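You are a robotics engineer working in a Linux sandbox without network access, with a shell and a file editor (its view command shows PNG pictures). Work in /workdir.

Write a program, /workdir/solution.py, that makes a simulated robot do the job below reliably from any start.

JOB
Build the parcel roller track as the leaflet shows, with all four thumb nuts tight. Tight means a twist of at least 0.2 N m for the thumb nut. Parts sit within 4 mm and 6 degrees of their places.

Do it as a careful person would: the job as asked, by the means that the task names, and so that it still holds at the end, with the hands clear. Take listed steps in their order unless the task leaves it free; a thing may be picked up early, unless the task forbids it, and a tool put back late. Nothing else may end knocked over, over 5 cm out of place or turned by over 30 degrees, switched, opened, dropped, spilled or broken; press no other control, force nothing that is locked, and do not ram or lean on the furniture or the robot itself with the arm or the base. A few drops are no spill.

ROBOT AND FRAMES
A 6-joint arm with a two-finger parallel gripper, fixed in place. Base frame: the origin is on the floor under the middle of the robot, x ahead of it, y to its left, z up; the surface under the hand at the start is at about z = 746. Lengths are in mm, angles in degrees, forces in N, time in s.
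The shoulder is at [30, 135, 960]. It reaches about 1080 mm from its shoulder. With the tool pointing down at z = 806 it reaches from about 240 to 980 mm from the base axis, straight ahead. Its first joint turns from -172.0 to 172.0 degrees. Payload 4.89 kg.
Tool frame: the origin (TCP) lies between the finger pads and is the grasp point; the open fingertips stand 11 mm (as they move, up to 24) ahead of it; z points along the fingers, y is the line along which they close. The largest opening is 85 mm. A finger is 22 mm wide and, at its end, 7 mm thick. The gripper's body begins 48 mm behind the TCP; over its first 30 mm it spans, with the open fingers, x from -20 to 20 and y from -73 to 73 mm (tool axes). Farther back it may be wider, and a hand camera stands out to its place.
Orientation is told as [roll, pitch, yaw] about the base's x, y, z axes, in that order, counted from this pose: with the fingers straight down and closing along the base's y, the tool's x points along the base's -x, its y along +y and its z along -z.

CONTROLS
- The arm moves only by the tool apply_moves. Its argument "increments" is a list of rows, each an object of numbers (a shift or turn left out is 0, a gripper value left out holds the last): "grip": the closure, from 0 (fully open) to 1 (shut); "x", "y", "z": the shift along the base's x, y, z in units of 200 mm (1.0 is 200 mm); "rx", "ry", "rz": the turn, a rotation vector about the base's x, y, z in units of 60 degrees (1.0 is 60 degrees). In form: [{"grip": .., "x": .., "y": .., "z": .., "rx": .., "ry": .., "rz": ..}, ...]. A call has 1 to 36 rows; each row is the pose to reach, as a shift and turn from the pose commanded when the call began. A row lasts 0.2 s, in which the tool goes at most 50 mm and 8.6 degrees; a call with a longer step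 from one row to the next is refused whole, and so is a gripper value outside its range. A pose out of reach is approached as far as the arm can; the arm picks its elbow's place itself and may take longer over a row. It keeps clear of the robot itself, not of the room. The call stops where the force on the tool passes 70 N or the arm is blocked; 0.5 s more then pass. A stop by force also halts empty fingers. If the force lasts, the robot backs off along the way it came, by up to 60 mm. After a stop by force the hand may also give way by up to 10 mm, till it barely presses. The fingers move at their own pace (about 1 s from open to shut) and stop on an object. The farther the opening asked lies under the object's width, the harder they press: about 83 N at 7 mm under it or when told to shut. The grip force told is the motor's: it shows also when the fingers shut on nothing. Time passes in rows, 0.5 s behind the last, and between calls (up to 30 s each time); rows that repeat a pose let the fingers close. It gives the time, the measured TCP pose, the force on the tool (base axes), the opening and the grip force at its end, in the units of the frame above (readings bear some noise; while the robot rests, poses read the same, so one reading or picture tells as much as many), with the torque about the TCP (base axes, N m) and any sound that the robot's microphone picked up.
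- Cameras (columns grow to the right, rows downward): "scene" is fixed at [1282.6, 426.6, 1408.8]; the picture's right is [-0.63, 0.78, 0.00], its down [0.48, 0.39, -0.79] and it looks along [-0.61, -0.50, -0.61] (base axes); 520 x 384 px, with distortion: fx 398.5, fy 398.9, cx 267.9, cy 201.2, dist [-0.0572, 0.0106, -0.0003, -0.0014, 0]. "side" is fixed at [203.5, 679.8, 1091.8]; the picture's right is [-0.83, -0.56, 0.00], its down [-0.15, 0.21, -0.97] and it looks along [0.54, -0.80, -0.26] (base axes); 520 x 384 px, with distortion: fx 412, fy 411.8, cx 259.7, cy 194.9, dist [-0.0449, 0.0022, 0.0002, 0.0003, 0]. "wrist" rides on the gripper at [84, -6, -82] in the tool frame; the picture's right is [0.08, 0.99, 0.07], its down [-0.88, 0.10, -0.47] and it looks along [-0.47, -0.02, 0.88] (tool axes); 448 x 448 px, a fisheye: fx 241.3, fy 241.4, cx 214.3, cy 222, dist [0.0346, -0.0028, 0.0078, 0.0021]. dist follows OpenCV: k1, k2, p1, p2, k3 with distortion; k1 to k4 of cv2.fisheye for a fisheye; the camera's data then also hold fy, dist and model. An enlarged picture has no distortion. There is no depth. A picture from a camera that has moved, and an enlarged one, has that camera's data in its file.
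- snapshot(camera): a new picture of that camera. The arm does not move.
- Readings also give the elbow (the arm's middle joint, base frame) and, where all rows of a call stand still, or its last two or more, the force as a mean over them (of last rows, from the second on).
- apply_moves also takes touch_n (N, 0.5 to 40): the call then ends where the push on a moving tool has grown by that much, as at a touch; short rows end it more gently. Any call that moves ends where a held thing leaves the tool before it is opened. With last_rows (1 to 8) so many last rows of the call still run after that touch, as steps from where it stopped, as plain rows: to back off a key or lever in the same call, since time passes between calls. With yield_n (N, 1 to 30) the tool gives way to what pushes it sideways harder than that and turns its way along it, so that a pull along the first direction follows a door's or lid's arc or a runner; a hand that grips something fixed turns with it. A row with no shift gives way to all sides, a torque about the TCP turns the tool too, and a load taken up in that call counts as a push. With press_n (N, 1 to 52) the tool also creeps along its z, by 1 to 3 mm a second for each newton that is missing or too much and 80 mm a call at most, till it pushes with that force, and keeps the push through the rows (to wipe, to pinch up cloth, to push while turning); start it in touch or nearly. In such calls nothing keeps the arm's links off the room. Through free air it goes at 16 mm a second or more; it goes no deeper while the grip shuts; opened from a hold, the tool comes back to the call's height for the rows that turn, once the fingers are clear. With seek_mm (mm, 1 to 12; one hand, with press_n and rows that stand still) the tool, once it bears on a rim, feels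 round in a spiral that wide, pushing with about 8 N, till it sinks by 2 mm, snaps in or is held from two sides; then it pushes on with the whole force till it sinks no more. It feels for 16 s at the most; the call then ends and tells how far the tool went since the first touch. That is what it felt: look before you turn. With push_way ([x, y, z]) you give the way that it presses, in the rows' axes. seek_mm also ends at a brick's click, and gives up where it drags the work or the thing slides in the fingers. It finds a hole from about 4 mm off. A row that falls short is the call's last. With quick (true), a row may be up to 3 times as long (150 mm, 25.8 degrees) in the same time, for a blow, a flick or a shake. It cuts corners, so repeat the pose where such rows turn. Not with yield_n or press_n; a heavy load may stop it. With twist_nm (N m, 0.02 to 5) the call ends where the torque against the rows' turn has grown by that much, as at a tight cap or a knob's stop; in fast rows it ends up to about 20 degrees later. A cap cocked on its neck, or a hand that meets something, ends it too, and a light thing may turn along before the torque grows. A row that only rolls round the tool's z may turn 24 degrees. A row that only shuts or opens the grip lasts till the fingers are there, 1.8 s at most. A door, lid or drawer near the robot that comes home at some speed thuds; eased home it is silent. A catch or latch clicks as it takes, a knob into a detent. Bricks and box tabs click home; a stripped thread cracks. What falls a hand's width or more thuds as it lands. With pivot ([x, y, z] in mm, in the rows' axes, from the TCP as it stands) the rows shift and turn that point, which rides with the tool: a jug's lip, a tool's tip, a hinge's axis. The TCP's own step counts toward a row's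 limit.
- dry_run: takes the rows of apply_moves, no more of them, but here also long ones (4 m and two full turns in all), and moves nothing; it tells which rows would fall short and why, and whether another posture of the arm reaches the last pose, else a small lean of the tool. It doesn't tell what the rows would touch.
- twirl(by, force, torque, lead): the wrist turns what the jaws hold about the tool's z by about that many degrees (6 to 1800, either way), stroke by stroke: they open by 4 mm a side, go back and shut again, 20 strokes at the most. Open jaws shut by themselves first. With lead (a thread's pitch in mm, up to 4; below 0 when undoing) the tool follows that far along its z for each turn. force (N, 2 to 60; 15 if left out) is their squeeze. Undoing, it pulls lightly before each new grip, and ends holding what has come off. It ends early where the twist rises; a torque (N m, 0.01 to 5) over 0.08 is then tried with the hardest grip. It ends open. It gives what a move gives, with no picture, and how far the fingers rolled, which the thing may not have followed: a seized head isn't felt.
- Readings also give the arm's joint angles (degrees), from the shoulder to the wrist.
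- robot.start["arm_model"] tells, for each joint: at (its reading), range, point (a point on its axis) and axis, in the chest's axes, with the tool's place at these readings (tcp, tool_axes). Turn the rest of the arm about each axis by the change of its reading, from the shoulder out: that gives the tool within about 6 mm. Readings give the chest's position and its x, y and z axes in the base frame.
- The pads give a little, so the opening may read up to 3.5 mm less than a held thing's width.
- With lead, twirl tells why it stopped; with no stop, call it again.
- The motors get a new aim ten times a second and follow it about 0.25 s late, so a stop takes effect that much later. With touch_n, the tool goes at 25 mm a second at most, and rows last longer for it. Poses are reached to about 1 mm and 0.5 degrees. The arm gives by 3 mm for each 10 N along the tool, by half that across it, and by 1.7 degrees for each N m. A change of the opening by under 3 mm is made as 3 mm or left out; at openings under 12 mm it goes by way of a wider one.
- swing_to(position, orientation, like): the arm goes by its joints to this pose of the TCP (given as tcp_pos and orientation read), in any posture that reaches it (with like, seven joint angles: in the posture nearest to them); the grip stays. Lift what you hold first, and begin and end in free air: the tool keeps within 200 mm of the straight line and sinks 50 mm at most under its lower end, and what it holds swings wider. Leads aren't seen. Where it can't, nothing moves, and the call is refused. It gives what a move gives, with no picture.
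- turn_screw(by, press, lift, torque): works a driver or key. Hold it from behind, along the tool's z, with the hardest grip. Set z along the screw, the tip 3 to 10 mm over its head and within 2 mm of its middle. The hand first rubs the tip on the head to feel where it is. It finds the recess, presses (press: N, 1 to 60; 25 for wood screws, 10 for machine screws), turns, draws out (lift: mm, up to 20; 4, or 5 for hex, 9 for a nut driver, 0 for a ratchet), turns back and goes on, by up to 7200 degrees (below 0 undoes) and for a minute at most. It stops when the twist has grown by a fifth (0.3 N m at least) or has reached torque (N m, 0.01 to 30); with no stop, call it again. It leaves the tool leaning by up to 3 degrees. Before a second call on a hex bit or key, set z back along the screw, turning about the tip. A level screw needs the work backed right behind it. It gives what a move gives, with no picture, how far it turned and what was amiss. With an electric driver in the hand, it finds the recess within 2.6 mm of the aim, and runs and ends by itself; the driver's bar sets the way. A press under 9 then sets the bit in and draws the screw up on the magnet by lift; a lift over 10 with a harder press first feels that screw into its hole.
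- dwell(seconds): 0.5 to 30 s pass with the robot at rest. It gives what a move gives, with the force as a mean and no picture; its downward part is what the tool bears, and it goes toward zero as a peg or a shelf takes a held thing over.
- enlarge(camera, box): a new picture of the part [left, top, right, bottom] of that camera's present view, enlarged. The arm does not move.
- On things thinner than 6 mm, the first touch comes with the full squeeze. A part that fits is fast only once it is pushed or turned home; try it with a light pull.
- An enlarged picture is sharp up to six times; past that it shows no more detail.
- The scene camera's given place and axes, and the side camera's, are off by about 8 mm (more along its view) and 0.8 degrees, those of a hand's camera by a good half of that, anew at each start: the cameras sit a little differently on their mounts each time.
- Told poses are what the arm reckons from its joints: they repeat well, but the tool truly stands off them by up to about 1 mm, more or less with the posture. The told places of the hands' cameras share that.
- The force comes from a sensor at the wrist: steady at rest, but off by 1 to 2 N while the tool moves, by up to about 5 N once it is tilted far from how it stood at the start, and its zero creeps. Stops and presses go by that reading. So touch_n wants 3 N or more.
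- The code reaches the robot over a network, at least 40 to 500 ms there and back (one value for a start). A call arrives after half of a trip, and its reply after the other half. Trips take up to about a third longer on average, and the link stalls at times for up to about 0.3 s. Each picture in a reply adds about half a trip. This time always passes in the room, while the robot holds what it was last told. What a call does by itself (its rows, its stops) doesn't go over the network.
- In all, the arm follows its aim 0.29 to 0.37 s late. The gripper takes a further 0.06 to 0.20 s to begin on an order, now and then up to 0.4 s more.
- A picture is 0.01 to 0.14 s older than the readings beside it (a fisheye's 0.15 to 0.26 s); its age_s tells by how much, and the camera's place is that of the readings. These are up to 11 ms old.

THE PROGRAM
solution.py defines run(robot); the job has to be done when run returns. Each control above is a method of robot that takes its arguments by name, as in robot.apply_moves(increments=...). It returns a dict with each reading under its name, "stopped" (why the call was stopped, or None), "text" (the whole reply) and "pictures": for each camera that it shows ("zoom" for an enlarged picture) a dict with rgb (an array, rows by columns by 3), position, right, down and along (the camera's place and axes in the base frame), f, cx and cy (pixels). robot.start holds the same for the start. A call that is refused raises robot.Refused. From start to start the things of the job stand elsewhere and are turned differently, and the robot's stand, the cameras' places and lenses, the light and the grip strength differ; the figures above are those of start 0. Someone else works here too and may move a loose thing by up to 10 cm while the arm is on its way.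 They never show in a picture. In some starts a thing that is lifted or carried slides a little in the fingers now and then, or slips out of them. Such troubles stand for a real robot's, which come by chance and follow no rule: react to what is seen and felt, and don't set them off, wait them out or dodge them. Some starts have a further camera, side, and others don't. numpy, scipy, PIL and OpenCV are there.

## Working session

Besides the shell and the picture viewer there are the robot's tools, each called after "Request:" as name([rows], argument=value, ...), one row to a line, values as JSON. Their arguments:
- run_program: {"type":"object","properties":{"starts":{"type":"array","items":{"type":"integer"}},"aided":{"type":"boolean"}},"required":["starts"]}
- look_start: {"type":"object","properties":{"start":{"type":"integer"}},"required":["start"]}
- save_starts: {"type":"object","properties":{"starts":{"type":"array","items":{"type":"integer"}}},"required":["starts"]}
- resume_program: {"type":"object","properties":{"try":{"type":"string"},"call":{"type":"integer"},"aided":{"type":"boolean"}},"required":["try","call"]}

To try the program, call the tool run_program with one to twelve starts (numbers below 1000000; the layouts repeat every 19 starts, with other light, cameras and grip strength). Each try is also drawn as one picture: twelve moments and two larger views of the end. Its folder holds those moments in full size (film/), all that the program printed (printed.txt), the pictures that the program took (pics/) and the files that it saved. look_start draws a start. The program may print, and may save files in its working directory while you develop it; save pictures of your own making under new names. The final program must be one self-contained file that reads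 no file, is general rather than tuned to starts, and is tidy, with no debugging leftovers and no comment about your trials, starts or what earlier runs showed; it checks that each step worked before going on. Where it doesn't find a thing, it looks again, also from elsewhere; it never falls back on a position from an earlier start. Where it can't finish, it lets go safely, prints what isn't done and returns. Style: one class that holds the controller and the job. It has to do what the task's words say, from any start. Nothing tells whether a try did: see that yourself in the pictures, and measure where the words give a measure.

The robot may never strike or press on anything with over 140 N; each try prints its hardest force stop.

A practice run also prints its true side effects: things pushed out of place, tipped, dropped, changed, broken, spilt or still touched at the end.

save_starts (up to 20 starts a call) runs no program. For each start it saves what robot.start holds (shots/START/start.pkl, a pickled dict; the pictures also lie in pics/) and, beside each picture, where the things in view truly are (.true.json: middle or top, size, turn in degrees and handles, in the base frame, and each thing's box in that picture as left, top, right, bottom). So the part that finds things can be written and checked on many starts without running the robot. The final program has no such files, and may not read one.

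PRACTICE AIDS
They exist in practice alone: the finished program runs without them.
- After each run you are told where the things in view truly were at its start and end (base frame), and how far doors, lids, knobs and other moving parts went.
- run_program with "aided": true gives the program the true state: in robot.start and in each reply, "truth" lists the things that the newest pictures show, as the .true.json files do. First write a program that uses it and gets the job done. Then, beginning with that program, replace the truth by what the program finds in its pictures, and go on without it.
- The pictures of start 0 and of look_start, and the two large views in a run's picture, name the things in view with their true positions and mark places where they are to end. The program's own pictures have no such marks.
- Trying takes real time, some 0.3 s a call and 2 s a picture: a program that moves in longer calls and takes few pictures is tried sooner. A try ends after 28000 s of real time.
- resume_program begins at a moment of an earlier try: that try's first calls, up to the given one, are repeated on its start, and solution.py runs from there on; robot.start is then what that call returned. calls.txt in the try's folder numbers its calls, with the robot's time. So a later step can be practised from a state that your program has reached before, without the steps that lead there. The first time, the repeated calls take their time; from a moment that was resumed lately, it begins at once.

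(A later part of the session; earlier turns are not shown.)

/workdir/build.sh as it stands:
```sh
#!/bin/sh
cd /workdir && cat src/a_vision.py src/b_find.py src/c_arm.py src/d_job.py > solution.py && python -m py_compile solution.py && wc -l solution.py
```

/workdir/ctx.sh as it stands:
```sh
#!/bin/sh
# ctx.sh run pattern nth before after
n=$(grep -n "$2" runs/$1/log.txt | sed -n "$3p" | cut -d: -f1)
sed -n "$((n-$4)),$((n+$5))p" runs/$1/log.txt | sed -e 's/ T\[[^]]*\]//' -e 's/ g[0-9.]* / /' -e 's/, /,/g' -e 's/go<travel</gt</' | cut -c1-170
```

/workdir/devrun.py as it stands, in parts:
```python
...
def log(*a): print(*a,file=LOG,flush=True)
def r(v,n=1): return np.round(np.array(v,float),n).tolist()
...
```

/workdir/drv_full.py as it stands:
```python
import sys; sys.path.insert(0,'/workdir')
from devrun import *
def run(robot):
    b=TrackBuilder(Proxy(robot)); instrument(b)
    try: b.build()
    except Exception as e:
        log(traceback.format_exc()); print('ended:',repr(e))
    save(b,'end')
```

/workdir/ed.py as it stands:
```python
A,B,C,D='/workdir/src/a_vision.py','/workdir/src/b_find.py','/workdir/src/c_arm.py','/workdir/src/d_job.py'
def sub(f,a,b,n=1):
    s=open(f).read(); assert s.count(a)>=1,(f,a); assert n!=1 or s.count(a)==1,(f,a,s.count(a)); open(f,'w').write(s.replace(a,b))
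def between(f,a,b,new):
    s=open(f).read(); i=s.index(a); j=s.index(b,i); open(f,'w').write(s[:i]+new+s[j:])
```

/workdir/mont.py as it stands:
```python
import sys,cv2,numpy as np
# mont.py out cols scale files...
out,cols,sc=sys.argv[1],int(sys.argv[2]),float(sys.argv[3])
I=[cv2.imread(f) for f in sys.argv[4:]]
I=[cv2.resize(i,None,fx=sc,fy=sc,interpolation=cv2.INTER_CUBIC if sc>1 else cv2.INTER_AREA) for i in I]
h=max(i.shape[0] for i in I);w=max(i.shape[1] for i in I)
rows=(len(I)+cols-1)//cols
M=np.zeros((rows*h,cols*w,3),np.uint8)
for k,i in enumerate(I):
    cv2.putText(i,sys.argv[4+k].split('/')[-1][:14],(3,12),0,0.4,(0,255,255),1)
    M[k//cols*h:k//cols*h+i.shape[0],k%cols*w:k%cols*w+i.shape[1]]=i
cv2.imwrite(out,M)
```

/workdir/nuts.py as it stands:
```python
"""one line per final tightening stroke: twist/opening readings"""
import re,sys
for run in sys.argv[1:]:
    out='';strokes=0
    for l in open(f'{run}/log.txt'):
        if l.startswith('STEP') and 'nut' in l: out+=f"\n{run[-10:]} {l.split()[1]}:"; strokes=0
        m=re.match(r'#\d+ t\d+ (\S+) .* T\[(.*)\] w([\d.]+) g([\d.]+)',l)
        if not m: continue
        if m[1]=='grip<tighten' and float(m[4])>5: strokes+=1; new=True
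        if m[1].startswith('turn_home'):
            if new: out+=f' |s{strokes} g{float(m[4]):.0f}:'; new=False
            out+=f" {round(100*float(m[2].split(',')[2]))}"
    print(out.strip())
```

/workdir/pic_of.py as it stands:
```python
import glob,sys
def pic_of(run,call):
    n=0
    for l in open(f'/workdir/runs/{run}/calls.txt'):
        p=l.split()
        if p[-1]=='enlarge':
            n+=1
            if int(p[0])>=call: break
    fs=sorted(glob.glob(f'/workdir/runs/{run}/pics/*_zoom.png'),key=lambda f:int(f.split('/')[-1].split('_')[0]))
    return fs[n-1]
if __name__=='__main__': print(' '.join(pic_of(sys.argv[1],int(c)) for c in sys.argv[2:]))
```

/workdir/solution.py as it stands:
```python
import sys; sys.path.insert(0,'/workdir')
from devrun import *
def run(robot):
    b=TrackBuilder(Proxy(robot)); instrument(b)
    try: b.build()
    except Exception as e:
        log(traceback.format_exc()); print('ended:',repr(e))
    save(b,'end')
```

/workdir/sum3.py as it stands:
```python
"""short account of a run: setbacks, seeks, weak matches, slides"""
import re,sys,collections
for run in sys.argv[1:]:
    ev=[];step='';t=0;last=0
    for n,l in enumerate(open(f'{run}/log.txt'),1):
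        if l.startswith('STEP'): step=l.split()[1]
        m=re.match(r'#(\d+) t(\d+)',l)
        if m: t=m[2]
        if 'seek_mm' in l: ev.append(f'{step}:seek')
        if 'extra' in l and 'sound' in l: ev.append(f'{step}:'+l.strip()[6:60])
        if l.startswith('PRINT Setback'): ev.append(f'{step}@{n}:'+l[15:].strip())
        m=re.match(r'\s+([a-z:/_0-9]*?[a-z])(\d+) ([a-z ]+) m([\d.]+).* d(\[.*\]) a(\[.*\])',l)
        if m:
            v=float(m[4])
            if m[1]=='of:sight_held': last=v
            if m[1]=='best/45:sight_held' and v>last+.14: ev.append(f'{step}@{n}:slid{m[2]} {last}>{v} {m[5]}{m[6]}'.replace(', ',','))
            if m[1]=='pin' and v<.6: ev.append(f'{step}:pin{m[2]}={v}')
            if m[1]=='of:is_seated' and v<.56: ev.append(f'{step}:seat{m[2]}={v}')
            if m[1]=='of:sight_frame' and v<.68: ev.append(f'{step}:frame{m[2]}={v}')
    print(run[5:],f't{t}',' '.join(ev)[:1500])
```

Request:
run_program(starts=[42,43,44,46,49])

```text
start 42: the program ran to its end; ended at 40 s after 24 calls; force stops 0; side effects: none; picture: runs/023_start42/film.png
truly, at the start (base frame, mm): track frame middle [739.0, 129.0, 780.0], turned -94.0 degrees; steel roller middle [471.0, 384.0, 763.0], turned 23.0 degrees; steel roller middle [509.0, 400.0, 763.0], turned 22.0 degrees; steel roller middle [546.0, 415.0, 763.0], turned 22.0 degrees; steel roller middle [621.0, 445.0, 763.0], turned 22.0 degrees; steel roller middle [658.0, 460.0, 763.0], turned 22.0 degrees; steel roller middle [695.0, 475.0, 763.0], turned 22.0 degrees; brake roller middle [583.0, 430.0, 763.0], turned 22.0 degrees; steel roller middle [733.0, 490.0, 763.0], turned 22.0 degrees; spacer middle [625.0, -324.0, 765.0], turned 40.0 degrees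; spacer middle [653.0, -279.0, 773.0], turned 95.0 degrees; spacer middle [686.0, -310.0, 773.0], turned 127.0 degrees; spacer middle [756.0, -300.0, 773.0], turned 53.0 degrees; guide rail middle [740.0, -125.0, 764.0], turned 176.0 degrees; guide rail middle [761.0, -183.0, 764.0], turned 179.0 degrees; end stop middle [845.0, -302.0, 783.0], turned 89.0 degrees
truly, at the end (base frame, mm): track frame middle [739.0, 129.0, 780.0], turned -94.0 degrees; steel roller middle [471.0, 384.0, 763.0], turned 23.0 degrees; steel roller middle [509.0, 400.0, 763.0], turned 22.0 degrees; steel roller middle [546.0, 415.0, 763.0], turned 22.0 degrees; steel roller middle [621.0, 445.0, 763.0], turned 22.0 degrees; steel roller middle [658.0, 460.0, 763.0], turned 22.0 degrees; steel roller middle [695.0, 475.0, 763.0], turned 22.0 degrees; brake roller middle [583.0, 430.0, 763.0], turned 22.0 degrees; steel roller middle [733.0, 490.0, 763.0], turned 22.0 degrees; spacer middle [625.0, -324.0, 765.0], turned 40.0 degrees; spacer middle [653.0, -279.0, 773.0], turned 95.0 degrees; spacer middle [686.0, -310.0, 773.0], turned 127.0 degrees; spacer middle [756.0, -300.0, 773.0], turned 53.0 degrees; guide rail middle [740.0, -125.0, 764.0], turned 176.0 degrees; guide rail middle [761.0, -183.0, 764.0], turned 179.0 degrees; end stop middle [845.0, -302.0, 783.0], turned 89.0 degrees
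ended: ValueError('setting an array element with a sequence. The requested array has an inhomogeneous shape after 1 dimensions. The detected shape was (3,) + inhomogeneous part.')

start 43: the program ran to its end; ended at 37 s after 24 calls; force stops 0; side effects: none; picture: runs/023_start43/film.png
truly, at the start (base frame, mm): track frame middle [625.0, -115.0, 780.0], turned -86.0 degrees; steel roller middle [563.0, 198.0, 763.0], turned -178.0 degrees; steel roller middle [524.0, 197.0, 763.0], turned 2.0 degrees; steel roller middle [603.0, 199.0, 763.0], turned 2.0 degrees; steel roller middle [761.0, 205.0, 763.0], turned -178.0 degrees; steel roller middle [641.0, 215.0, 763.0], turned -177.0 degrees; steel roller middle [682.0, 202.0, 763.0], turned 2.0 degrees; brake roller middle [722.0, 204.0, 763.0], turned -178.0 degrees; steel roller middle [482.0, 177.0, 763.0], turned 1.0 degrees; spacer middle [425.0, -469.0, 772.0], turned -20.0 degrees; spacer middle [455.0, -505.0, 772.0], turned -52.0 degrees; spacer middle [405.0, -449.0, 772.0], turned -58.0 degrees; spacer middle [527.0, -503.0, 772.0], turned 15.0 degrees; guide rail middle [581.0, -358.0, 764.0], turned 165.0 degrees; guide rail middle [574.0, -406.0, 764.0], turned 164.0 degrees; end stop middle [618.0, -548.0, 783.0], turned 75.0 degrees
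truly, at the end (base frame, mm): track frame middle [625.0, -115.0, 780.0], turned -86.0 degrees; steel roller middle [563.0, 198.0, 763.0], turned -178.0 degrees; steel roller middle [524.0, 197.0, 763.0], turned 2.0 degrees; steel roller middle [603.0, 199.0, 763.0], turned 2.0 degrees; steel roller middle [761.0, 205.0, 763.0], turned -178.0 degrees; steel roller middle [641.0, 215.0, 763.0], turned -177.0 degrees; steel roller middle [682.0, 202.0, 763.0], turned 2.0 degrees; brake roller middle [722.0, 204.0, 763.0], turned -178.0 degrees; steel roller middle [482.0, 177.0, 763.0], turned 1.0 degrees; spacer middle [425.0, -469.0, 772.0], turned -20.0 degrees; spacer middle [455.0, -505.0, 772.0], turned -52.0 degrees; spacer middle [405.0, -449.0, 772.0], turned -58.0 degrees; spacer middle [527.0, -503.0, 772.0], turned 15.0 degrees; guide rail middle [581.0, -358.0, 764.0], turned 165.0 degrees; guide rail middle [574.0, -406.0, 764.0], turned 164.0 degrees; end stop middle [618.0, -548.0, 783.0], turned 75.0 degrees
ended: ValueError('setting an array element with a sequence. The requested array has an inhomogeneous shape after 1 dimensions. The detected shape was (3,) + inhomogeneous part.')

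start 44: the program ran to its end; ended at 47 s after 24 calls; force stops 0; side effects: none; picture: runs/023_start44/film.png
truly, at the start (base frame, mm): track frame middle [663.0, -10.0, 790.0], turned -101.0 degrees; steel roller middle [468.0, 349.0, 771.0], turned 3.0 degrees; steel roller middle [511.0, 352.0, 771.0], turned -178.0 degrees; steel roller middle [597.0, 357.0, 771.0], turned 3.0 degrees; steel roller middle [769.0, 367.0, 771.0], turned 4.0 degrees; steel roller middle [683.0, 362.0, 771.0], turned 3.0 degrees; steel roller middle [726.0, 364.0, 771.0], turned 3.0 degrees; brake roller middle [640.0, 359.0, 771.0], turned 3.0 degrees; steel roller middle [554.0, 354.0, 771.0], turned 3.0 degrees; spacer middle [496.0, -385.0, 782.0], turned 77.0 degrees; spacer middle [471.0, -460.0, 774.0], turned -132.0 degrees; spacer middle [534.0, -435.0, 782.0], turned 24.0 degrees; spacer middle [607.0, -381.0, 782.0], turned 85.0 degrees; guide rail middle [659.0, -273.0, 773.0], turned 174.0 degrees; guide rail middle [610.0, -325.0, 773.0], turned 173.0 degrees; end stop middle [696.0, -475.0, 793.0], turned 78.0 degrees
truly, at the end (base frame, mm): track frame middle [663.0, -10.0, 790.0], turned -101.0 degrees; steel roller middle [468.0, 349.0, 771.0], turned 3.0 degrees; steel roller middle [511.0, 352.0, 771.0], turned -178.0 degrees; steel roller middle [597.0, 357.0, 771.0], turned 3.0 degrees; steel roller middle [769.0, 367.0, 771.0], turned 4.0 degrees; steel roller middle [683.0, 362.0, 771.0], turned 3.0 degrees; steel roller middle [726.0, 364.0, 771.0], turned 3.0 degrees; brake roller middle [640.0, 359.0, 771.0], turned 3.0 degrees; steel roller middle [554.0, 354.0, 771.0], turned 3.0 degrees; spacer middle [496.0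, -385.0, 782.0], turned 77.0 degrees; spacer middle [471.0, -460.0, 774.0], turned -132.0 degrees; spacer middle [534.0, -435.0, 782.0], turned 24.0 degrees; spacer middle [607.0, -381.0, 782.0], turned 85.0 degrees; guide rail middle [659.0, -273.0, 773.0], turned 174.0 degrees; guide rail middle [610.0, -325.0, 773.0], turned 173.0 degrees; end stop middle [696.0, -475.0, 793.0], turned 78.0 degrees
ended: ValueError('setting an array element with a sequence. The requested array has an inhomogeneous shape after 1 dimensions. The detected shape was (3,) + inhomogeneous part.')

start 46: the program ran to its end; ended at 37 s after 24 calls; force stops 0; side effects: none; picture: runs/023_start46/film.png
truly, at the start (base frame, mm): track frame middle [589.0, -151.0, 799.0], turned -106.0 degrees; steel roller middle [492.0, 189.0, 781.0], turned -14.0 degrees; steel roller middle [576.0, 167.0, 781.0], turned -15.0 degrees; steel roller middle [618.0, 156.0, 781.0], turned -14.0 degrees; steel roller middle [743.0, 124.0, 781.0], turned -14.0 degrees; steel roller middle [697.0, 124.0, 781.0], turned -13.0 degrees; steel roller middle [534.0, 178.0, 781.0], turned 166.0 degrees; brake roller middle [659.0, 146.0, 781.0], turned -14.0 degrees; steel roller middle [785.0, 113.0, 781.0], turned -14.0 degrees; spacer middle [332.0, -509.0, 792.0], turned -74.0 degrees; spacer middle [381.0, -522.0, 792.0], turned -162.0 degrees; spacer middle [402.0, -499.0, 792.0], turned 79.0 degrees; spacer middle [436.0, -563.0, 792.0], turned 55.0 degrees; guide rail middle [521.0, -388.0, 782.0], turned 164.0 degrees; guide rail middle [504.0, -464.0, 782.0], turned 158.0 degrees; end stop middle [522.0, -624.0, 803.0], turned 68.0 degrees
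truly, at the end (base frame, mm): track frame middle [589.0, -151.0, 799.0], turned -106.0 degrees; steel roller middle [492.0, 189.0, 781.0], turned -14.0 degrees; steel roller middle [576.0, 167.0, 781.0], turned -15.0 degrees; steel roller middle [618.0, 156.0, 781.0], turned -14.0 degrees; steel roller middle [743.0, 124.0, 781.0], turned -14.0 degrees; steel roller middle [697.0, 124.0, 781.0], turned -13.0 degrees; steel roller middle [534.0, 178.0, 781.0], turned 166.0 degrees; brake roller middle [659.0, 146.0, 781.0], turned -14.0 degrees; steel roller middle [785.0, 113.0, 781.0], turned -14.0 degrees; spacer middle [332.0, -509.0, 792.0], turned -74.0 degrees; spacer middle [381.0, -522.0, 792.0], turned -162.0 degrees; spacer middle [402.0, -499.0, 792.0], turned 79.0 degrees; spacer middle [436.0, -563.0, 792.0], turned 55.0 degrees; guide rail middle [521.0, -388.0, 782.0], turned 164.0 degrees; guide rail middle [504.0, -464.0, 782.0], turned 158.0 degrees; end stop middle [522.0, -624.0, 803.0], turned 68.0 degrees
ended: ValueError('setting an array element with a sequence. The requested array has an inhomogeneous shape after 1 dimensions. The detected shape was (3,) + inhomogeneous part.')

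start 49: the program ran to its end; ended at 34 s after 24 calls; force stops 0; side effects: none; picture: runs/023_start49/film.png
truly, at the start (base frame, mm): track frame middle [682.0, -112.0, 799.0], turned -111.0 degrees; steel roller middle [652.0, 219.0, 781.0], turned -12.0 degrees; steel roller middle [609.0, 228.0, 781.0], turned -12.0 degrees; steel roller middle [566.0, 237.0, 781.0], turned -12.0 degrees; steel roller middle [738.0, 202.0, 781.0], turned 168.0 degrees; steel roller middle [782.0, 193.0, 781.0], turned -12.0 degrees; steel roller middle [825.0, 184.0, 781.0], turned -12.0 degrees; brake roller middle [695.0, 211.0, 781.0], turned -12.0 degrees; steel roller middle [868.0, 175.0, 781.0], turned -12.0 degrees; spacer middle [472.0, -536.0, 791.0], turned -67.0 degrees; spacer middle [490.0, -574.0, 791.0], turned 93.0 degrees; spacer middle [555.0, -546.0, 791.0], turned 110.0 degrees; spacer middle [609.0, -572.0, 791.0], turned -30.0 degrees; guide rail middle [618.0, -360.0, 782.0], turned 163.0 degrees; guide rail middle [615.0, -447.0, 782.0], turned 173.0 degrees; end stop middle [703.0, -585.0, 803.0], turned 84.0 degrees
truly, at the end (base frame, mm): track frame middle [682.0, -112.0, 799.0], turned -111.0 degrees; steel roller middle [652.0, 219.0, 781.0], turned -12.0 degrees; steel roller middle [609.0, 228.0, 781.0], turned -12.0 degrees; steel roller middle [566.0, 237.0, 781.0], turned -12.0 degrees; steel roller middle [738.0, 202.0, 781.0], turned 168.0 degrees; steel roller middle [782.0, 193.0, 781.0], turned -12.0 degrees; steel roller middle [825.0, 184.0, 781.0], turned -12.0 degrees; brake roller middle [695.0, 211.0, 781.0], turned -12.0 degrees; steel roller middle [868.0, 175.0, 781.0], turned -12.0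 degrees; spacer middle [472.0, -536.0, 791.0], turned -67.0 degrees; spacer middle [490.0, -574.0, 791.0], turned 93.0 degrees; spacer middle [555.0, -546.0, 791.0], turned 110.0 degrees; spacer middle [609.0, -572.0, 791.0], turned -30.0 degrees; guide rail middle [618.0, -360.0, 782.0], turned 163.0 degrees; guide rail middle [615.0, -447.0, 782.0], turned 173.0 degrees; end stop middle [703.0, -585.0, 803.0], turned 84.0 degrees
ended: ValueError('setting an array element with a sequence. The requested array has an inhomogeneous shape after 1 dimensions. The detected shape was (3,) + inhomogeneous part.')
```

```bash
cd /workdir && tail -12 runs/023_start42/log.txt | cut -c1-170
```

```text
  File "/workdir/src/d_job.py", line 467, in fetch
    self.search(kind)
    ~~~~~~~~~~~^^^^^^
  File "/workdir/src/d_job.py", line 367, in search
    self.persist(1, self.scan, point, kind, closely)
    ~~~~~~~~~~~~^^^^^^^^^^^^^^^^^^^^^^^^^^^^^^^^^^^^
  File "/workdir/devrun.py", line 72, in persist
    k=self.steps.index(a[0]) if a else ''; save(self,f'{k}{action.__name__[0]}'+('2' if a and a[0] in self.begun else '')); log('STEP',k,action.__name__,*a)
      ~~~~~~~~~~~~~~~~^^^^^^
ValueError: setting an array element with a sequence. The requested array has an inhomogeneous shape after 1 dimensions. The detected shape was (3,) + inhomogeneous part.

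=== saved end call 24
```

```bash
cd /workdir && python - <<'E'
from ed import *
sub('/workdir/devrun.py',"        k=self.steps.index(a[0]) if a else ''","        if action.__name__=='scan': log('SCAN',r(a[0]),*a[1:]); return co(self,tries,action,*a)\n        k=self.steps.index(a[0]) if a else ''")
E
```

```text
(no output)
```

Request:
run_program(starts=[42,43,44,46,49])

```text
start 42: the program ran to its end; ended at 1573 s after 813 calls; force stops 0; side effects: none; picture: runs/024_start42/film.png
truly, at the start (base frame, mm): track frame middle [739.0, 129.0, 780.0], turned -94.0 degrees; steel roller middle [471.0, 384.0, 763.0], turned 23.0 degrees; steel roller middle [509.0, 400.0, 763.0], turned 22.0 degrees; steel roller middle [546.0, 415.0, 763.0], turned 22.0 degrees; steel roller middle [621.0, 445.0, 763.0], turned 22.0 degrees; steel roller middle [658.0, 460.0, 763.0], turned 22.0 degrees; steel roller middle [695.0, 475.0, 763.0], turned 22.0 degrees; brake roller middle [583.0, 430.0, 763.0], turned 22.0 degrees; steel roller middle [733.0, 490.0, 763.0], turned 22.0 degrees; spacer middle [625.0, -324.0, 765.0], turned 40.0 degrees; spacer middle [653.0, -279.0, 773.0], turned 95.0 degrees; spacer middle [686.0, -310.0, 773.0], turned 127.0 degrees; spacer middle [756.0, -300.0, 773.0], turned 53.0 degrees; guide rail middle [740.0, -125.0, 764.0], turned 176.0 degrees; guide rail middle [761.0, -183.0, 764.0], turned 179.0 degrees; end stop middle [845.0, -302.0, 783.0], turned 89.0 degrees
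truly, at the end (base frame, mm): track frame middle [739.0, 129.0, 780.0], turned -94.0 degrees; steel roller middle [736.0, 86.0, 775.0], turned -94.0 degrees; steel roller middle [731.0, 5.0, 775.0], turned -94.0 degrees; steel roller middle [738.0, 127.0, 775.0], turned -94.0 degrees; steel roller middle [741.0, 167.0, 775.0], turned -94.0 degrees; steel roller middle [743.0, 207.0, 775.0], turned -94.0 degrees; steel roller middle [746.0, 247.0, 775.0], turned -94.0 degrees; brake roller middle [734.0, 46.0, 775.0], turned -94.0 degrees; steel roller middle [749.0, 287.0, 775.0], turned -94.0 degrees; spacer middle [669.0, 244.0, 773.0], turned 81.0 degrees; spacer middle [655.0, 24.0, 773.0], turned 121.0 degrees; spacer middle [808.0, 14.0, 773.0], turned 168.0 degrees; spacer middle [822.0, 235.0, 773.0], turned 79.0 degrees; guide rail middle [815.0, 124.0, 800.0], turned -93.0 degrees; guide rail middle [662.0, 134.0, 800.0], turned -94.0 degrees; end stop middle [729.0, -32.0, 789.0], turned 87.0 degrees
Setback: the guide rail has slipped out of the fingers.
Setback: the fingers met something beside the thumb nut.
Setback: the fingers met something beside the thumb nut.
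The roller track is built, with all four thumb nuts tight.

start 43: the program ran to its end; ended at 1519 s after 834 calls; force stops 0; side effects: none; picture: runs/024_start43/film.png
truly, at the start (base frame, mm): track frame middle [625.0, -115.0, 780.0], turned -86.0 degrees; steel roller middle [563.0, 198.0, 763.0], turned -178.0 degrees; steel roller middle [524.0, 197.0, 763.0], turned 2.0 degrees; steel roller middle [603.0, 199.0, 763.0], turned 2.0 degrees; steel roller middle [761.0, 205.0, 763.0], turned -178.0 degrees; steel roller middle [641.0, 215.0, 763.0], turned -177.0 degrees; steel roller middle [682.0, 202.0, 763.0], turned 2.0 degrees; brake roller middle [722.0, 204.0, 763.0], turned -178.0 degrees; steel roller middle [482.0, 177.0, 763.0], turned 1.0 degrees; spacer middle [425.0, -469.0, 772.0], turned -20.0 degrees; spacer middle [455.0, -505.0, 772.0], turned -52.0 degrees; spacer middle [405.0, -449.0, 772.0], turned -58.0 degrees; spacer middle [527.0, -503.0, 772.0], turned 15.0 degrees; guide rail middle [581.0, -358.0, 764.0], turned 165.0 degrees; guide rail middle [574.0, -406.0, 764.0], turned 164.0 degrees; end stop middle [618.0, -548.0, 783.0], turned 75.0 degrees
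truly, at the end (base frame, mm): track frame middle [624.0, -114.0, 780.0], turned -86.0 degrees; steel roller middle [621.0, -77.0, 774.0], turned 94.0 degrees; steel roller middle [616.0, 2.0, 774.0], turned -86.0 degrees; steel roller middle [627.0, -156.0, 774.0], turned -86.0 degrees; steel roller middle [619.0, -38.0, 774.0], turned 94.0 degrees; steel roller middle [624.0, -117.0, 774.0], turned 94.0 degrees; steel roller middle [633.0, -236.0, 774.0], turned -86.0 degrees; brake roller middle [630.0, -196.0, 774.0], turned 94.0 degrees; steel roller middle [613.0, 41.0, 774.0], turned -86.0 degrees; spacer middle [556.0, -229.0, 772.0], turned 44.0 degrees; spacer middle [708.0, -217.0, 772.0], turned 13.0 degrees; spacer middle [541.0, -12.0, 772.0], turned 7.0 degrees; spacer middle [691.0, 0.0, 772.0], turned 79.0 degrees; guide rail middle [549.0, -120.0, 800.0], turned 94.0 degrees; guide rail middle [700.0, -109.0, 800.0], turned 94.0 degrees; end stop middle [635.0, -272.0, 788.0], turned 94.0 degrees
Setback: the fingers met something beside the steel roller.
Setback: the fingers met something beside the steel roller.
The roller track is built, with all four thumb nuts tight.

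start 44: the program ran to its end; ended at 1665 s after 781 calls; force stops 0; side effects: none; picture: runs/024_start44/film.png
truly, at the start (base frame, mm): track frame middle [663.0, -10.0, 790.0], turned -101.0 degrees; steel roller middle [468.0, 349.0, 771.0], turned 3.0 degrees; steel roller middle [511.0, 352.0, 771.0], turned -178.0 degrees; steel roller middle [597.0, 357.0, 771.0], turned 3.0 degrees; steel roller middle [769.0, 367.0, 771.0], turned 4.0 degrees; steel roller middle [683.0, 362.0, 771.0], turned 3.0 degrees; steel roller middle [726.0, 364.0, 771.0], turned 3.0 degrees; brake roller middle [640.0, 359.0, 771.0], turned 3.0 degrees; steel roller middle [554.0, 354.0, 771.0], turned 3.0 degrees; spacer middle [496.0, -385.0, 782.0], turned 77.0 degrees; spacer middle [471.0, -460.0, 774.0], turned -132.0 degrees; spacer middle [534.0, -435.0, 782.0], turned 24.0 degrees; spacer middle [607.0, -381.0, 782.0], turned 85.0 degrees; guide rail middle [659.0, -273.0, 773.0], turned 174.0 degrees; guide rail middle [610.0, -325.0, 773.0], turned 173.0 degrees; end stop middle [696.0, -475.0, 793.0], turned 78.0 degrees
truly, at the end (base frame, mm): track frame middle [663.0, -9.0, 790.0], turned -101.0 degrees; steel roller middle [694.0, 157.0, 784.0], turned -101.0 degrees; steel roller middle [685.0, 115.0, 784.0], turned 79.0 degrees; steel roller middle [638.0, -140.0, 784.0], turned -101.0 degrees; steel roller middle [678.0, 72.0, 784.0], turned -100.0 degrees; steel roller middle [662.0, -13.0, 784.0], turned -101.0 degrees; steel roller middle [670.0, 30.0, 784.0], turned -100.0 degrees; brake roller middle [646.0, -97.0, 784.0], turned -101.0 degrees; steel roller middle [654.0, -55.0, 784.0], turned -100.0 degrees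; spacer middle [722.0, -140.0, 782.0], turned 126.0 degrees; spacer middle [765.0, 92.0, 782.0], turned -82.0 degrees; spacer middle [603.0, 121.0, 782.0], turned 74.0 degrees; spacer middle [560.0, -110.0, 782.0], turned 119.0 degrees; guide rail middle [582.0, 6.0, 812.0], turned 79.0 degrees; guide rail middle [744.0, -25.0, 812.0], turned 79.0 degrees; end stop middle [631.0, -179.0, 799.0], turned 80.0 degrees
The roller track is built, with all four thumb nuts tight.

start 46: the program ran to its end; ended at 1462 s after 822 calls; force stops 0; side effects: none; picture: runs/024_start46/film.png
truly, at the start (base frame, mm): track frame middle [589.0, -151.0, 799.0], turned -106.0 degrees; steel roller middle [492.0, 189.0, 781.0], turned -14.0 degrees; steel roller middle [576.0, 167.0, 781.0], turned -15.0 degrees; steel roller middle [618.0, 156.0, 781.0], turned -14.0 degrees; steel roller middle [743.0, 124.0, 781.0], turned -14.0 degrees; steel roller middle [697.0, 124.0, 781.0], turned -13.0 degrees; steel roller middle [534.0, 178.0, 781.0], turned 166.0 degrees; brake roller middle [659.0, 146.0, 781.0], turned -14.0 degrees; steel roller middle [785.0, 113.0, 781.0], turned -14.0 degrees; spacer middle [332.0, -509.0, 792.0], turned -74.0 degrees; spacer middle [381.0, -522.0, 792.0], turned -162.0 degrees; spacer middle [402.0, -499.0, 792.0], turned 79.0 degrees; spacer middle [436.0, -563.0, 792.0], turned 55.0 degrees; guide rail middle [521.0, -388.0, 782.0], turned 164.0 degrees; guide rail middle [504.0, -464.0, 782.0], turned 158.0 degrees; end stop middle [522.0, -624.0, 803.0], turned 68.0 degrees
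truly, at the end (base frame, mm): track frame middle [588.0, -151.0, 799.0], turned -106.0 degrees; steel roller middle [587.0, -154.0, 794.0], turned -105.0 degrees; steel roller middle [552.0, -279.0, 794.0], turned -106.0 degrees; steel roller middle [576.0, -196.0, 794.0], turned -105.0 degrees; steel roller middle [622.0, -29.0, 794.0], turned -105.0 degrees; steel roller middle [611.0, -70.0, 794.0], turned -106.0 degrees; steel roller middle [599.0, -112.0, 794.0], turned 74.0 degrees; brake roller middle [564.0, -237.0, 794.0], turned -105.0 degrees; steel roller middle [634.0, 12.0, 794.0], turned -106.0 degrees; spacer middle [540.0, -14.0, 792.0], turned -13.0 degrees; spacer middle [477.0, -243.0, 792.0], turned -59.0 degrees; spacer middle [635.0, -287.0, 792.0], turned 139.0 degrees; spacer middle [699.0, -59.0, 792.0], turned 113.0 degrees; guide rail middle [509.0, -129.0, 821.0], turned 75.0 degrees; guide rail middle [667.0, -174.0, 821.0], turned 74.0 degrees; end stop middle [542.0, -317.0, 809.0], turned 74.0 degrees
The roller track is built, with all four thumb nuts tight.

start 49: the program ran to its end; ended at 1277 s after 780 calls; force stops 0; side effects: none; picture: runs/024_start49/film.png
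truly, at the start (base frame, mm): track frame middle [682.0, -112.0, 799.0], turned -111.0 degrees; steel roller middle [652.0, 219.0, 781.0], turned -12.0 degrees; steel roller middle [609.0, 228.0, 781.0], turned -12.0 degrees; steel roller middle [566.0, 237.0, 781.0], turned -12.0 degrees; steel roller middle [738.0, 202.0, 781.0], turned 168.0 degrees; steel roller middle [782.0, 193.0, 781.0], turned -12.0 degrees; steel roller middle [825.0, 184.0, 781.0], turned -12.0 degrees; brake roller middle [695.0, 211.0, 781.0], turned -12.0 degrees; steel roller middle [868.0, 175.0, 781.0], turned -12.0 degrees; spacer middle [472.0, -536.0, 791.0], turned -67.0 degrees; spacer middle [490.0, -574.0, 791.0], turned 93.0 degrees; spacer middle [555.0, -546.0, 791.0], turned 110.0 degrees; spacer middle [609.0, -572.0, 791.0], turned -30.0 degrees; guide rail middle [618.0, -360.0, 782.0], turned 163.0 degrees; guide rail middle [615.0, -447.0, 782.0], turned 173.0 degrees; end stop middle [703.0, -585.0, 803.0], turned 84.0 degrees
truly, at the end (base frame, mm): track frame middle [681.0, -110.0, 799.0], turned -111.0 degrees; steel roller middle [634.0, -237.0, 793.0], turned -111.0 degrees; steel roller middle [681.0, -114.0, 793.0], turned -111.0 degrees; steel roller middle [697.0, -72.0, 793.0], turned -111.0 degrees; steel roller middle [666.0, -155.0, 793.0], turned 69.0 degrees; steel roller middle [713.0, -31.0, 793.0], turned -111.0 degrees; steel roller middle [728.0, 10.0, 793.0], turned -111.0 degrees; brake roller middle [650.0, -196.0, 793.0], turned -111.0 degrees; steel roller middle [744.0, 52.0, 793.0], turned -111.0 degrees; spacer middle [647.0, 33.0, 791.0], turned -28.0 degrees; spacer middle [559.0, -192.0, 791.0], turned 133.0 degrees; spacer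 middle [804.0, -28.0, 791.0], turned 148.0 degrees; spacer middle [716.0, -254.0, 791.0], turned 8.0 degrees; guide rail middle [603.0, -79.0, 822.0], turned 68.0 degrees; guide rail middle [760.0, -141.0, 822.0], turned 68.0 degrees; end stop middle [615.0, -273.0, 809.0], turned 69.0 degrees
The roller track is built, with all four thumb nuts tight.
```

```bash
cd /workdir && python sum3.py runs/024_* && python nuts.py runs/024_*; ./build.sh; cp solution.py built_v4.py
```

```text
024_start42 t1573 14@441:the guide rail has slipped out of the fingers. 15@476:the fingers met something beside the thumb nut. 16@598:the fingers met something beside the thumb nut.
024_start43 t1519 2@88:the fingers met something beside the steel roller. 4@143:the fingers met something beside the steel roller. 11:seek 3:seat119=0.51
024_start44 t1664 5@156:slid47 0.74>0.91 [-0.45,0.49,3.34][-0.0,-3.7,0.4] 12:seek 13:seek 15:frame146=0.62
024_start46 t1462 14:seek
024_start49 t1277 14:seek
24_start42 15: |s8 g19: 24 26 24 26 13 2 28 27 34 42 |s9 g43: 19 40 32 50
24_start42 16: |s8 g21: 19 28 31 41 40
24_start42 17: |s8 g20: 23 38 49 40
24_start42 18: |s8 g20: 23 27 30 34 39
24_start43 15: |s9 g18: 20 26 23 35 43 41
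24_start43 16: |s9 g19: 18 19 30 37 43
24_start43 17: |s9 g18: 19 23 22 29 31 33 33
24_start43 18: |s9 g17: 23 26 26 20 19 31 38 44
24_start44 15: |s8 g20: 17 28 30 40 42
24_start44 16: |s8 g16: 16 17 22 20 6 -7 24 29 32 43 |s9 g36: 30 27 42 42 46
24_start44 17: |s8 g20: 11 10 15 19 33 39 45
24_start44 18: |s8 g19: 20 16 22 37 45 49
24_start46 15: |s9 g15: 13 14 17 19 26 40 41 49
24_start46 16: |s9 g15: 5 8 20 21 25 30 37 41
24_start46 17: |s9 g16: 23 33 51 39
24_start46 18: |s9 g27: 23 27 32 35 28 22 14 7 26 38 |s10 g77: 38 63 64
24_start49 15: |s8 g32: 20 18 33 42 44
24_start49 16: |s8 g19: 17 31 23 29 35 47 46
24_start49 17: |s8 g19: 8 10 8 16 19 23 38 41 40
24_start49 18: |s8 g24: 16 15 20 15 9 16 30 41 43
1340 solution.py
```

View /workdir/runs/024_start42/film.png

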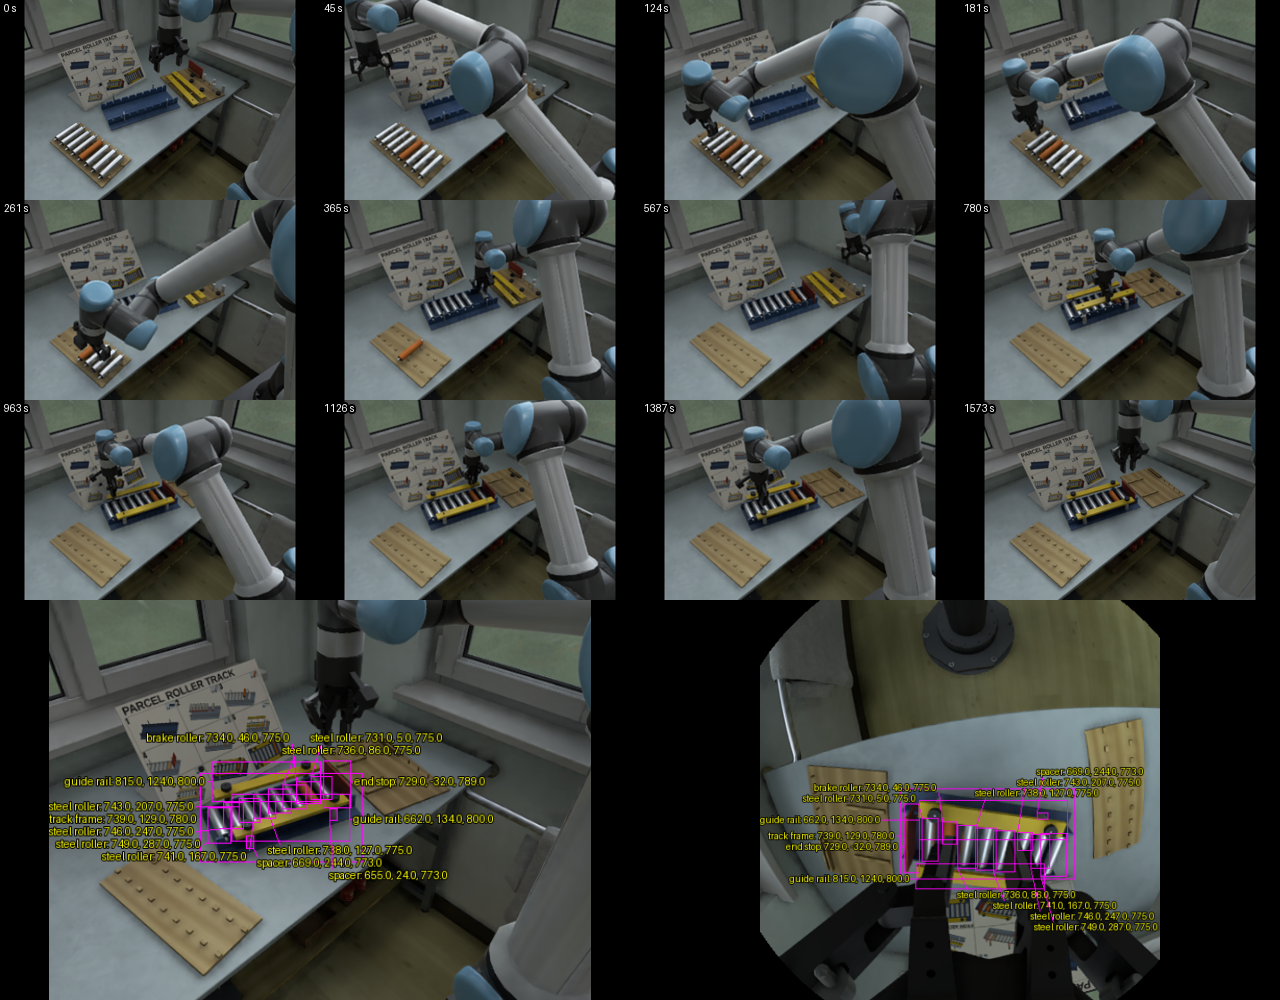

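```bash
cd /workdir && ./ctx.sh 024_start42 "met something" 1 7 11 | cut -c1-150 | grep -v "gt<\|fit:ex"; ./ctx.sh 024_start42 "met something" 2 7 11 | cut -c1-150| grep -v "gt<\|fit:ex"; ./ctx.sh 024_start43 "met something" 1 7 11 | cut -c1-150| grep -v "gt<\|fit:ex"; ./ctx.sh 024_start43 "met something" 2 7 11 | cut -c1-150| grep -v "gt<\|fit:ex"
```

```text
   pin149 thumb nut m0.98 sc0.85 at[827.7,-269.8,757.4] d[-0.29,0.15,1.29] a[0.0,0.0,-0.0]
#406 t809 go<settle<reach_for 4r d[-0.1,-0.0,-28.5]  p[828.1,-269.8,834.2] o[0.1,0.2,-30.2] F[-0.4,0.5,0.0] w31.9 
#407 t812 feel<reach_for<fetch 13r d[-0.1,0.0,-57.3] {'touch_n': 5} p[828.3,-269.7,787.8] o[0.0,0.2,-30.2] F[-0.4,0.4,1.0] w31.9 stopped in row 12: TO
#408 t814 go<reach_for<fetch 4r d[-0.0,0.0,46.5]  p[828.1,-269.4,834.2] o[0.1,0.2,-30.2] F[-0.2,0.6,0.0] w31.5 
PRINT Setback: the fingers met something beside the thumb nut.
   pin151 thumb nut m0.98 sc0.82 at[781.6,-228.3,756.4] d[0.27,-0.43,0.52] a[0.0,-0.0,-0.0]
#414 t827 go<settle<reach_for 4r d[-0.0,-0.1,-28.4]  p[781.8,-228.2,834.3] o[-0.1,-0.1,-29.9] F[-1.1,1.3,0.6] w30.8 
#415 t831 feel<reach_for<fetch 13r d[-0.1,-0.0,-58.4] {'touch_n': 5} p[781.9,-228.1,776.0] o[-0.1,-0.1,-29.9] F[-0.4,0.6,1.1] w30.8 
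#416 t832 grip<fetch 2r d[0.0,0.0,0.0]  p[781.9,-228.1,776.1] o[-0.1,-0.1,-29.9] F[-0.2,0.6,1.4] w26.2 
#417 t835 go<fetch 6r d[-0.0,-0.0,58.4]  p[781.8,-228.3,834.2] o[-0.1,-0.1,-29.9] F[-1.0,1.1,0.2] w26.2 
   of:sight_held153 thumb nut m1.00 sc0.00 at[822.2,234.2,852.5] d[-0.01,0.73,0.06] a[0.0,0.2,-0.0]
   pin160 thumb nut m0.96 sc0.84 at[684.5,-224.3,757.0] d[0.98,-0.15,2.99] a[0.0,0.0,0.0]
#525 t1031 go<settle<reach_for 4r d[-0.0,-0.0,-28.6]  p[684.1,-224.1,834.9] o[-0.1,0.0,-29.9] F[-0.6,1.7,0.8] w31.5 
#526 t1034 feel<reach_for<fetch 13r d[0.1,-0.0,-58.0] {'touch_n': 5} p[684.1,-224.1,782.1] o[-0.1,0.0,-29.9] F[-1.3,1.3,0.8] w31.5 stopped in row 13: 
#527 t1036 go<reach_for<fetch 5r d[0.0,-0.0,52.2]  p[684.0,-224.1,834.6] o[-0.1,0.0,-29.9] F[-0.8,1.1,-0.3] w31.5 
PRINT Setback: the fingers met something beside the thumb nut.
   pin162 thumb nut m0.99 sc0.89 at[614.3,-278.5,757.3] d[0.86,-0.09,1.76] a[0.0,0.0,-0.0]
#533 t1048 go<settle<reach_for 4r d[-0.1,-0.1,-28.3]  p[614.4,-278.2,834.0] o[-0.3,0.0,-29.8] F[-0.7,1.0,0.6] w31.5 
#534 t1052 feel<reach_for<fetch 13r d[-0.0,-0.1,-57.4] {'touch_n': 5} p[614.3,-278.7,777.2] o[-0.3,0.0,-29.8] F[-0.8,0.4,0.0] w31.5 
#535 t1054 grip<fetch 2r d[0.0,0.0,0.0]  p[614.3,-278.7,777.3] o[0.2,-0.1,-29.8] F[-0.7,0.5,-0.1] w24.7 
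#536 t1056 go<fetch 6r d[-0.0,-0.0,57.5]  p[613.9,-278.4,834.1] o[0.2,0.0,-29.8] F[-0.8,1.0,-0.3] w24.7 
   of:sight_held164 thumb nut m0.96 sc0.00 at[807.9,14.1,851.8] d[0.01,0.09,0.83] a[0.0,0.3,-0.0]
   pin26 steel roller m0.87 sc0.81 at[564.3,198.2,762.4] d[1.0,1.9,5.51] a[-0.0,-0.0,-0.0]
#79 t159 go<settle<reach_for 4r d[-0.0,-0.0,-28.0]  p[564.5,198.3,834.3] o[0.0,0.2,92.0] F[-0.4,-0.5,0.3] w30.4 
#80 t162 feel<reach_for<fetch 12r d[-0.1,-0.0,-52.4] {'touch_n': 5} p[564.5,198.2,785.2] o[0.0,0.2,92.0] F[-0.2,-0.4,-0.1] w30.4 stopped in row 12: TO
#81 t164 go<reach_for<fetch 5r d[-0.0,-0.0,48.6]  p[564.6,198.3,834.6] o[0.0,0.2,92.0] F[-0.1,-0.5,-0.4] w30.4 
PRINT Setback: the fingers met something beside the steel roller.
   pin28 steel roller m0.90 sc0.84 at[761.9,205.3,762.1] d[0.02,0.31,-0.38] a[0.0,0.0,0.1]
#87 t180 go<settle<reach_for 4r d[0.1,0.0,-28.1]  p[761.7,205.3,833.5] o[0.0,0.0,91.9] F[-0.3,-0.4,0.2] w30.1 
#88 t183 feel<reach_for<fetch 12r d[0.1,0.0,-52.4] {'touch_n': 5} p[761.9,205.3,782.0] o[0.0,0.0,91.9] F[0.2,0.1,1.6] w30.1 
#89 t185 grip<fetch 2r d[0.0,0.0,0.0]  p[761.9,205.3,781.4] o[0.0,0.0,91.9] F[-0.7,-0.5,0.8] w25.9 
#90 t187 go<fetch 6r d[0.0,0.0,52.5]  p[761.7,205.5,834.2] o[0.0,-0.1,91.9] F[-0.1,-0.2,-1.6] w25.9 
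   of:sight_held30 steel roller m0.84 sc0.00 at[620.1,-38.5,856.4] d[-0.34,0.53,-0.18] a[-0.0,-0.0,-0.0]
   pin42 steel roller m0.85 sc0.83 at[641.6,215.3,762.6] d[-0.05,0.13,0.51] a[0.0,0.0,0.0]
#127 t262 go<settle<reach_for 4r d[-0.0,-0.1,-27.8]  p[641.1,215.0,833.7] o[-0.2,-0.1,92.7] F[0.2,-0.6,0.2] w30.1 
#128 t265 feel<reach_for<fetch 12r d[0.2,0.1,-52.1] {'touch_n': 5} p[642.2,215.4,785.6] o[-0.2,-0.1,92.7] F[-0.2,0.0,-0.4] w30.1 stopped in row 12: TO
#129 t267 go<reach_for<fetch 5r d[0.0,0.0,48.2]  p[641.9,215.4,834.2] o[-0.2,-0.1,92.7] F[-0.4,-0.6,-0.9] w30.1 
PRINT Setback: the fingers met something beside the steel roller.
   pin44 steel roller m0.84 sc0.83 at[641.6,215.4,762.2] d[-0.06,0.1,-0.36] a[-0.0,-0.0,-0.0]
#135 t282 go<settle<reach_for 4r d[0.1,0.1,-28.0]  p[641.1,234.2,833.7] o[0.0,-0.2,92.7] F[-0.3,-0.8,-0.1] w29.7 
#136 t285 feel<reach_for<fetch 12r d[-0.1,0.0,-52.4] {'touch_n': 5} p[641.5,234.4,781.2] o[0.0,-0.2,92.7] F[-0.1,-1.0,0.0] w29.7 
#137 t287 grip<fetch 2r d[0.0,0.0,0.0]  p[641.4,234.4,781.2] o[-0.3,0.2,92.7] F[-0.4,-1.4,-0.1] w25.9 
#138 t289 go<fetch 6r d[0.0,0.0,52.4]  p[641.5,234.4,833.5] o[-0.3,0.2,92.7] F[-0.3,-0.5,-1.6] w25.9 
   of:sight_held46 steel roller m0.80 sc0.00 at[625.4,-116.9,856.3] d[-0.35,0.91,-0.36] a[0.0,0.0,0.1]
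```

```bash
cd /workdir && python mont.py pics/m.png 4 0.75 $(python pic_of.py 024_start42 404 523) $(python pic_of.py 024_start43 77 125)
```

```text
(no output)
```

View /workdir/pics/m.png

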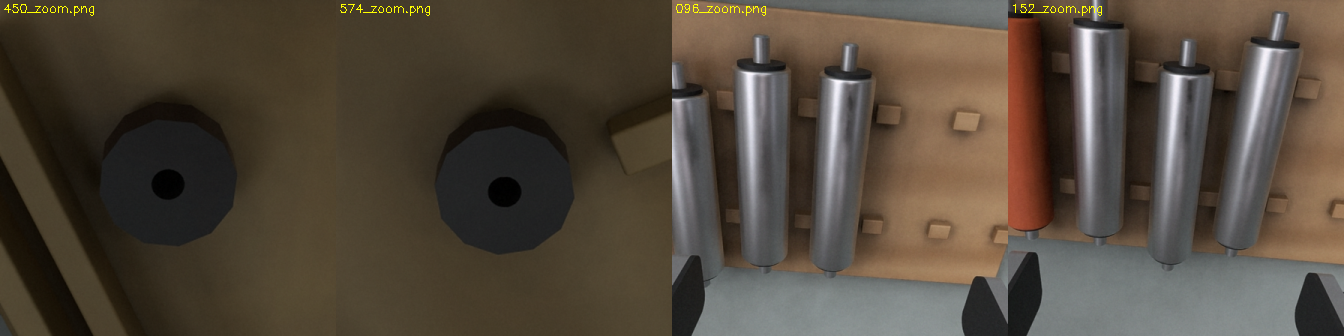

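```bash
cd /workdir && cp drv_full.py solution.py
```

```text
(no output)
```

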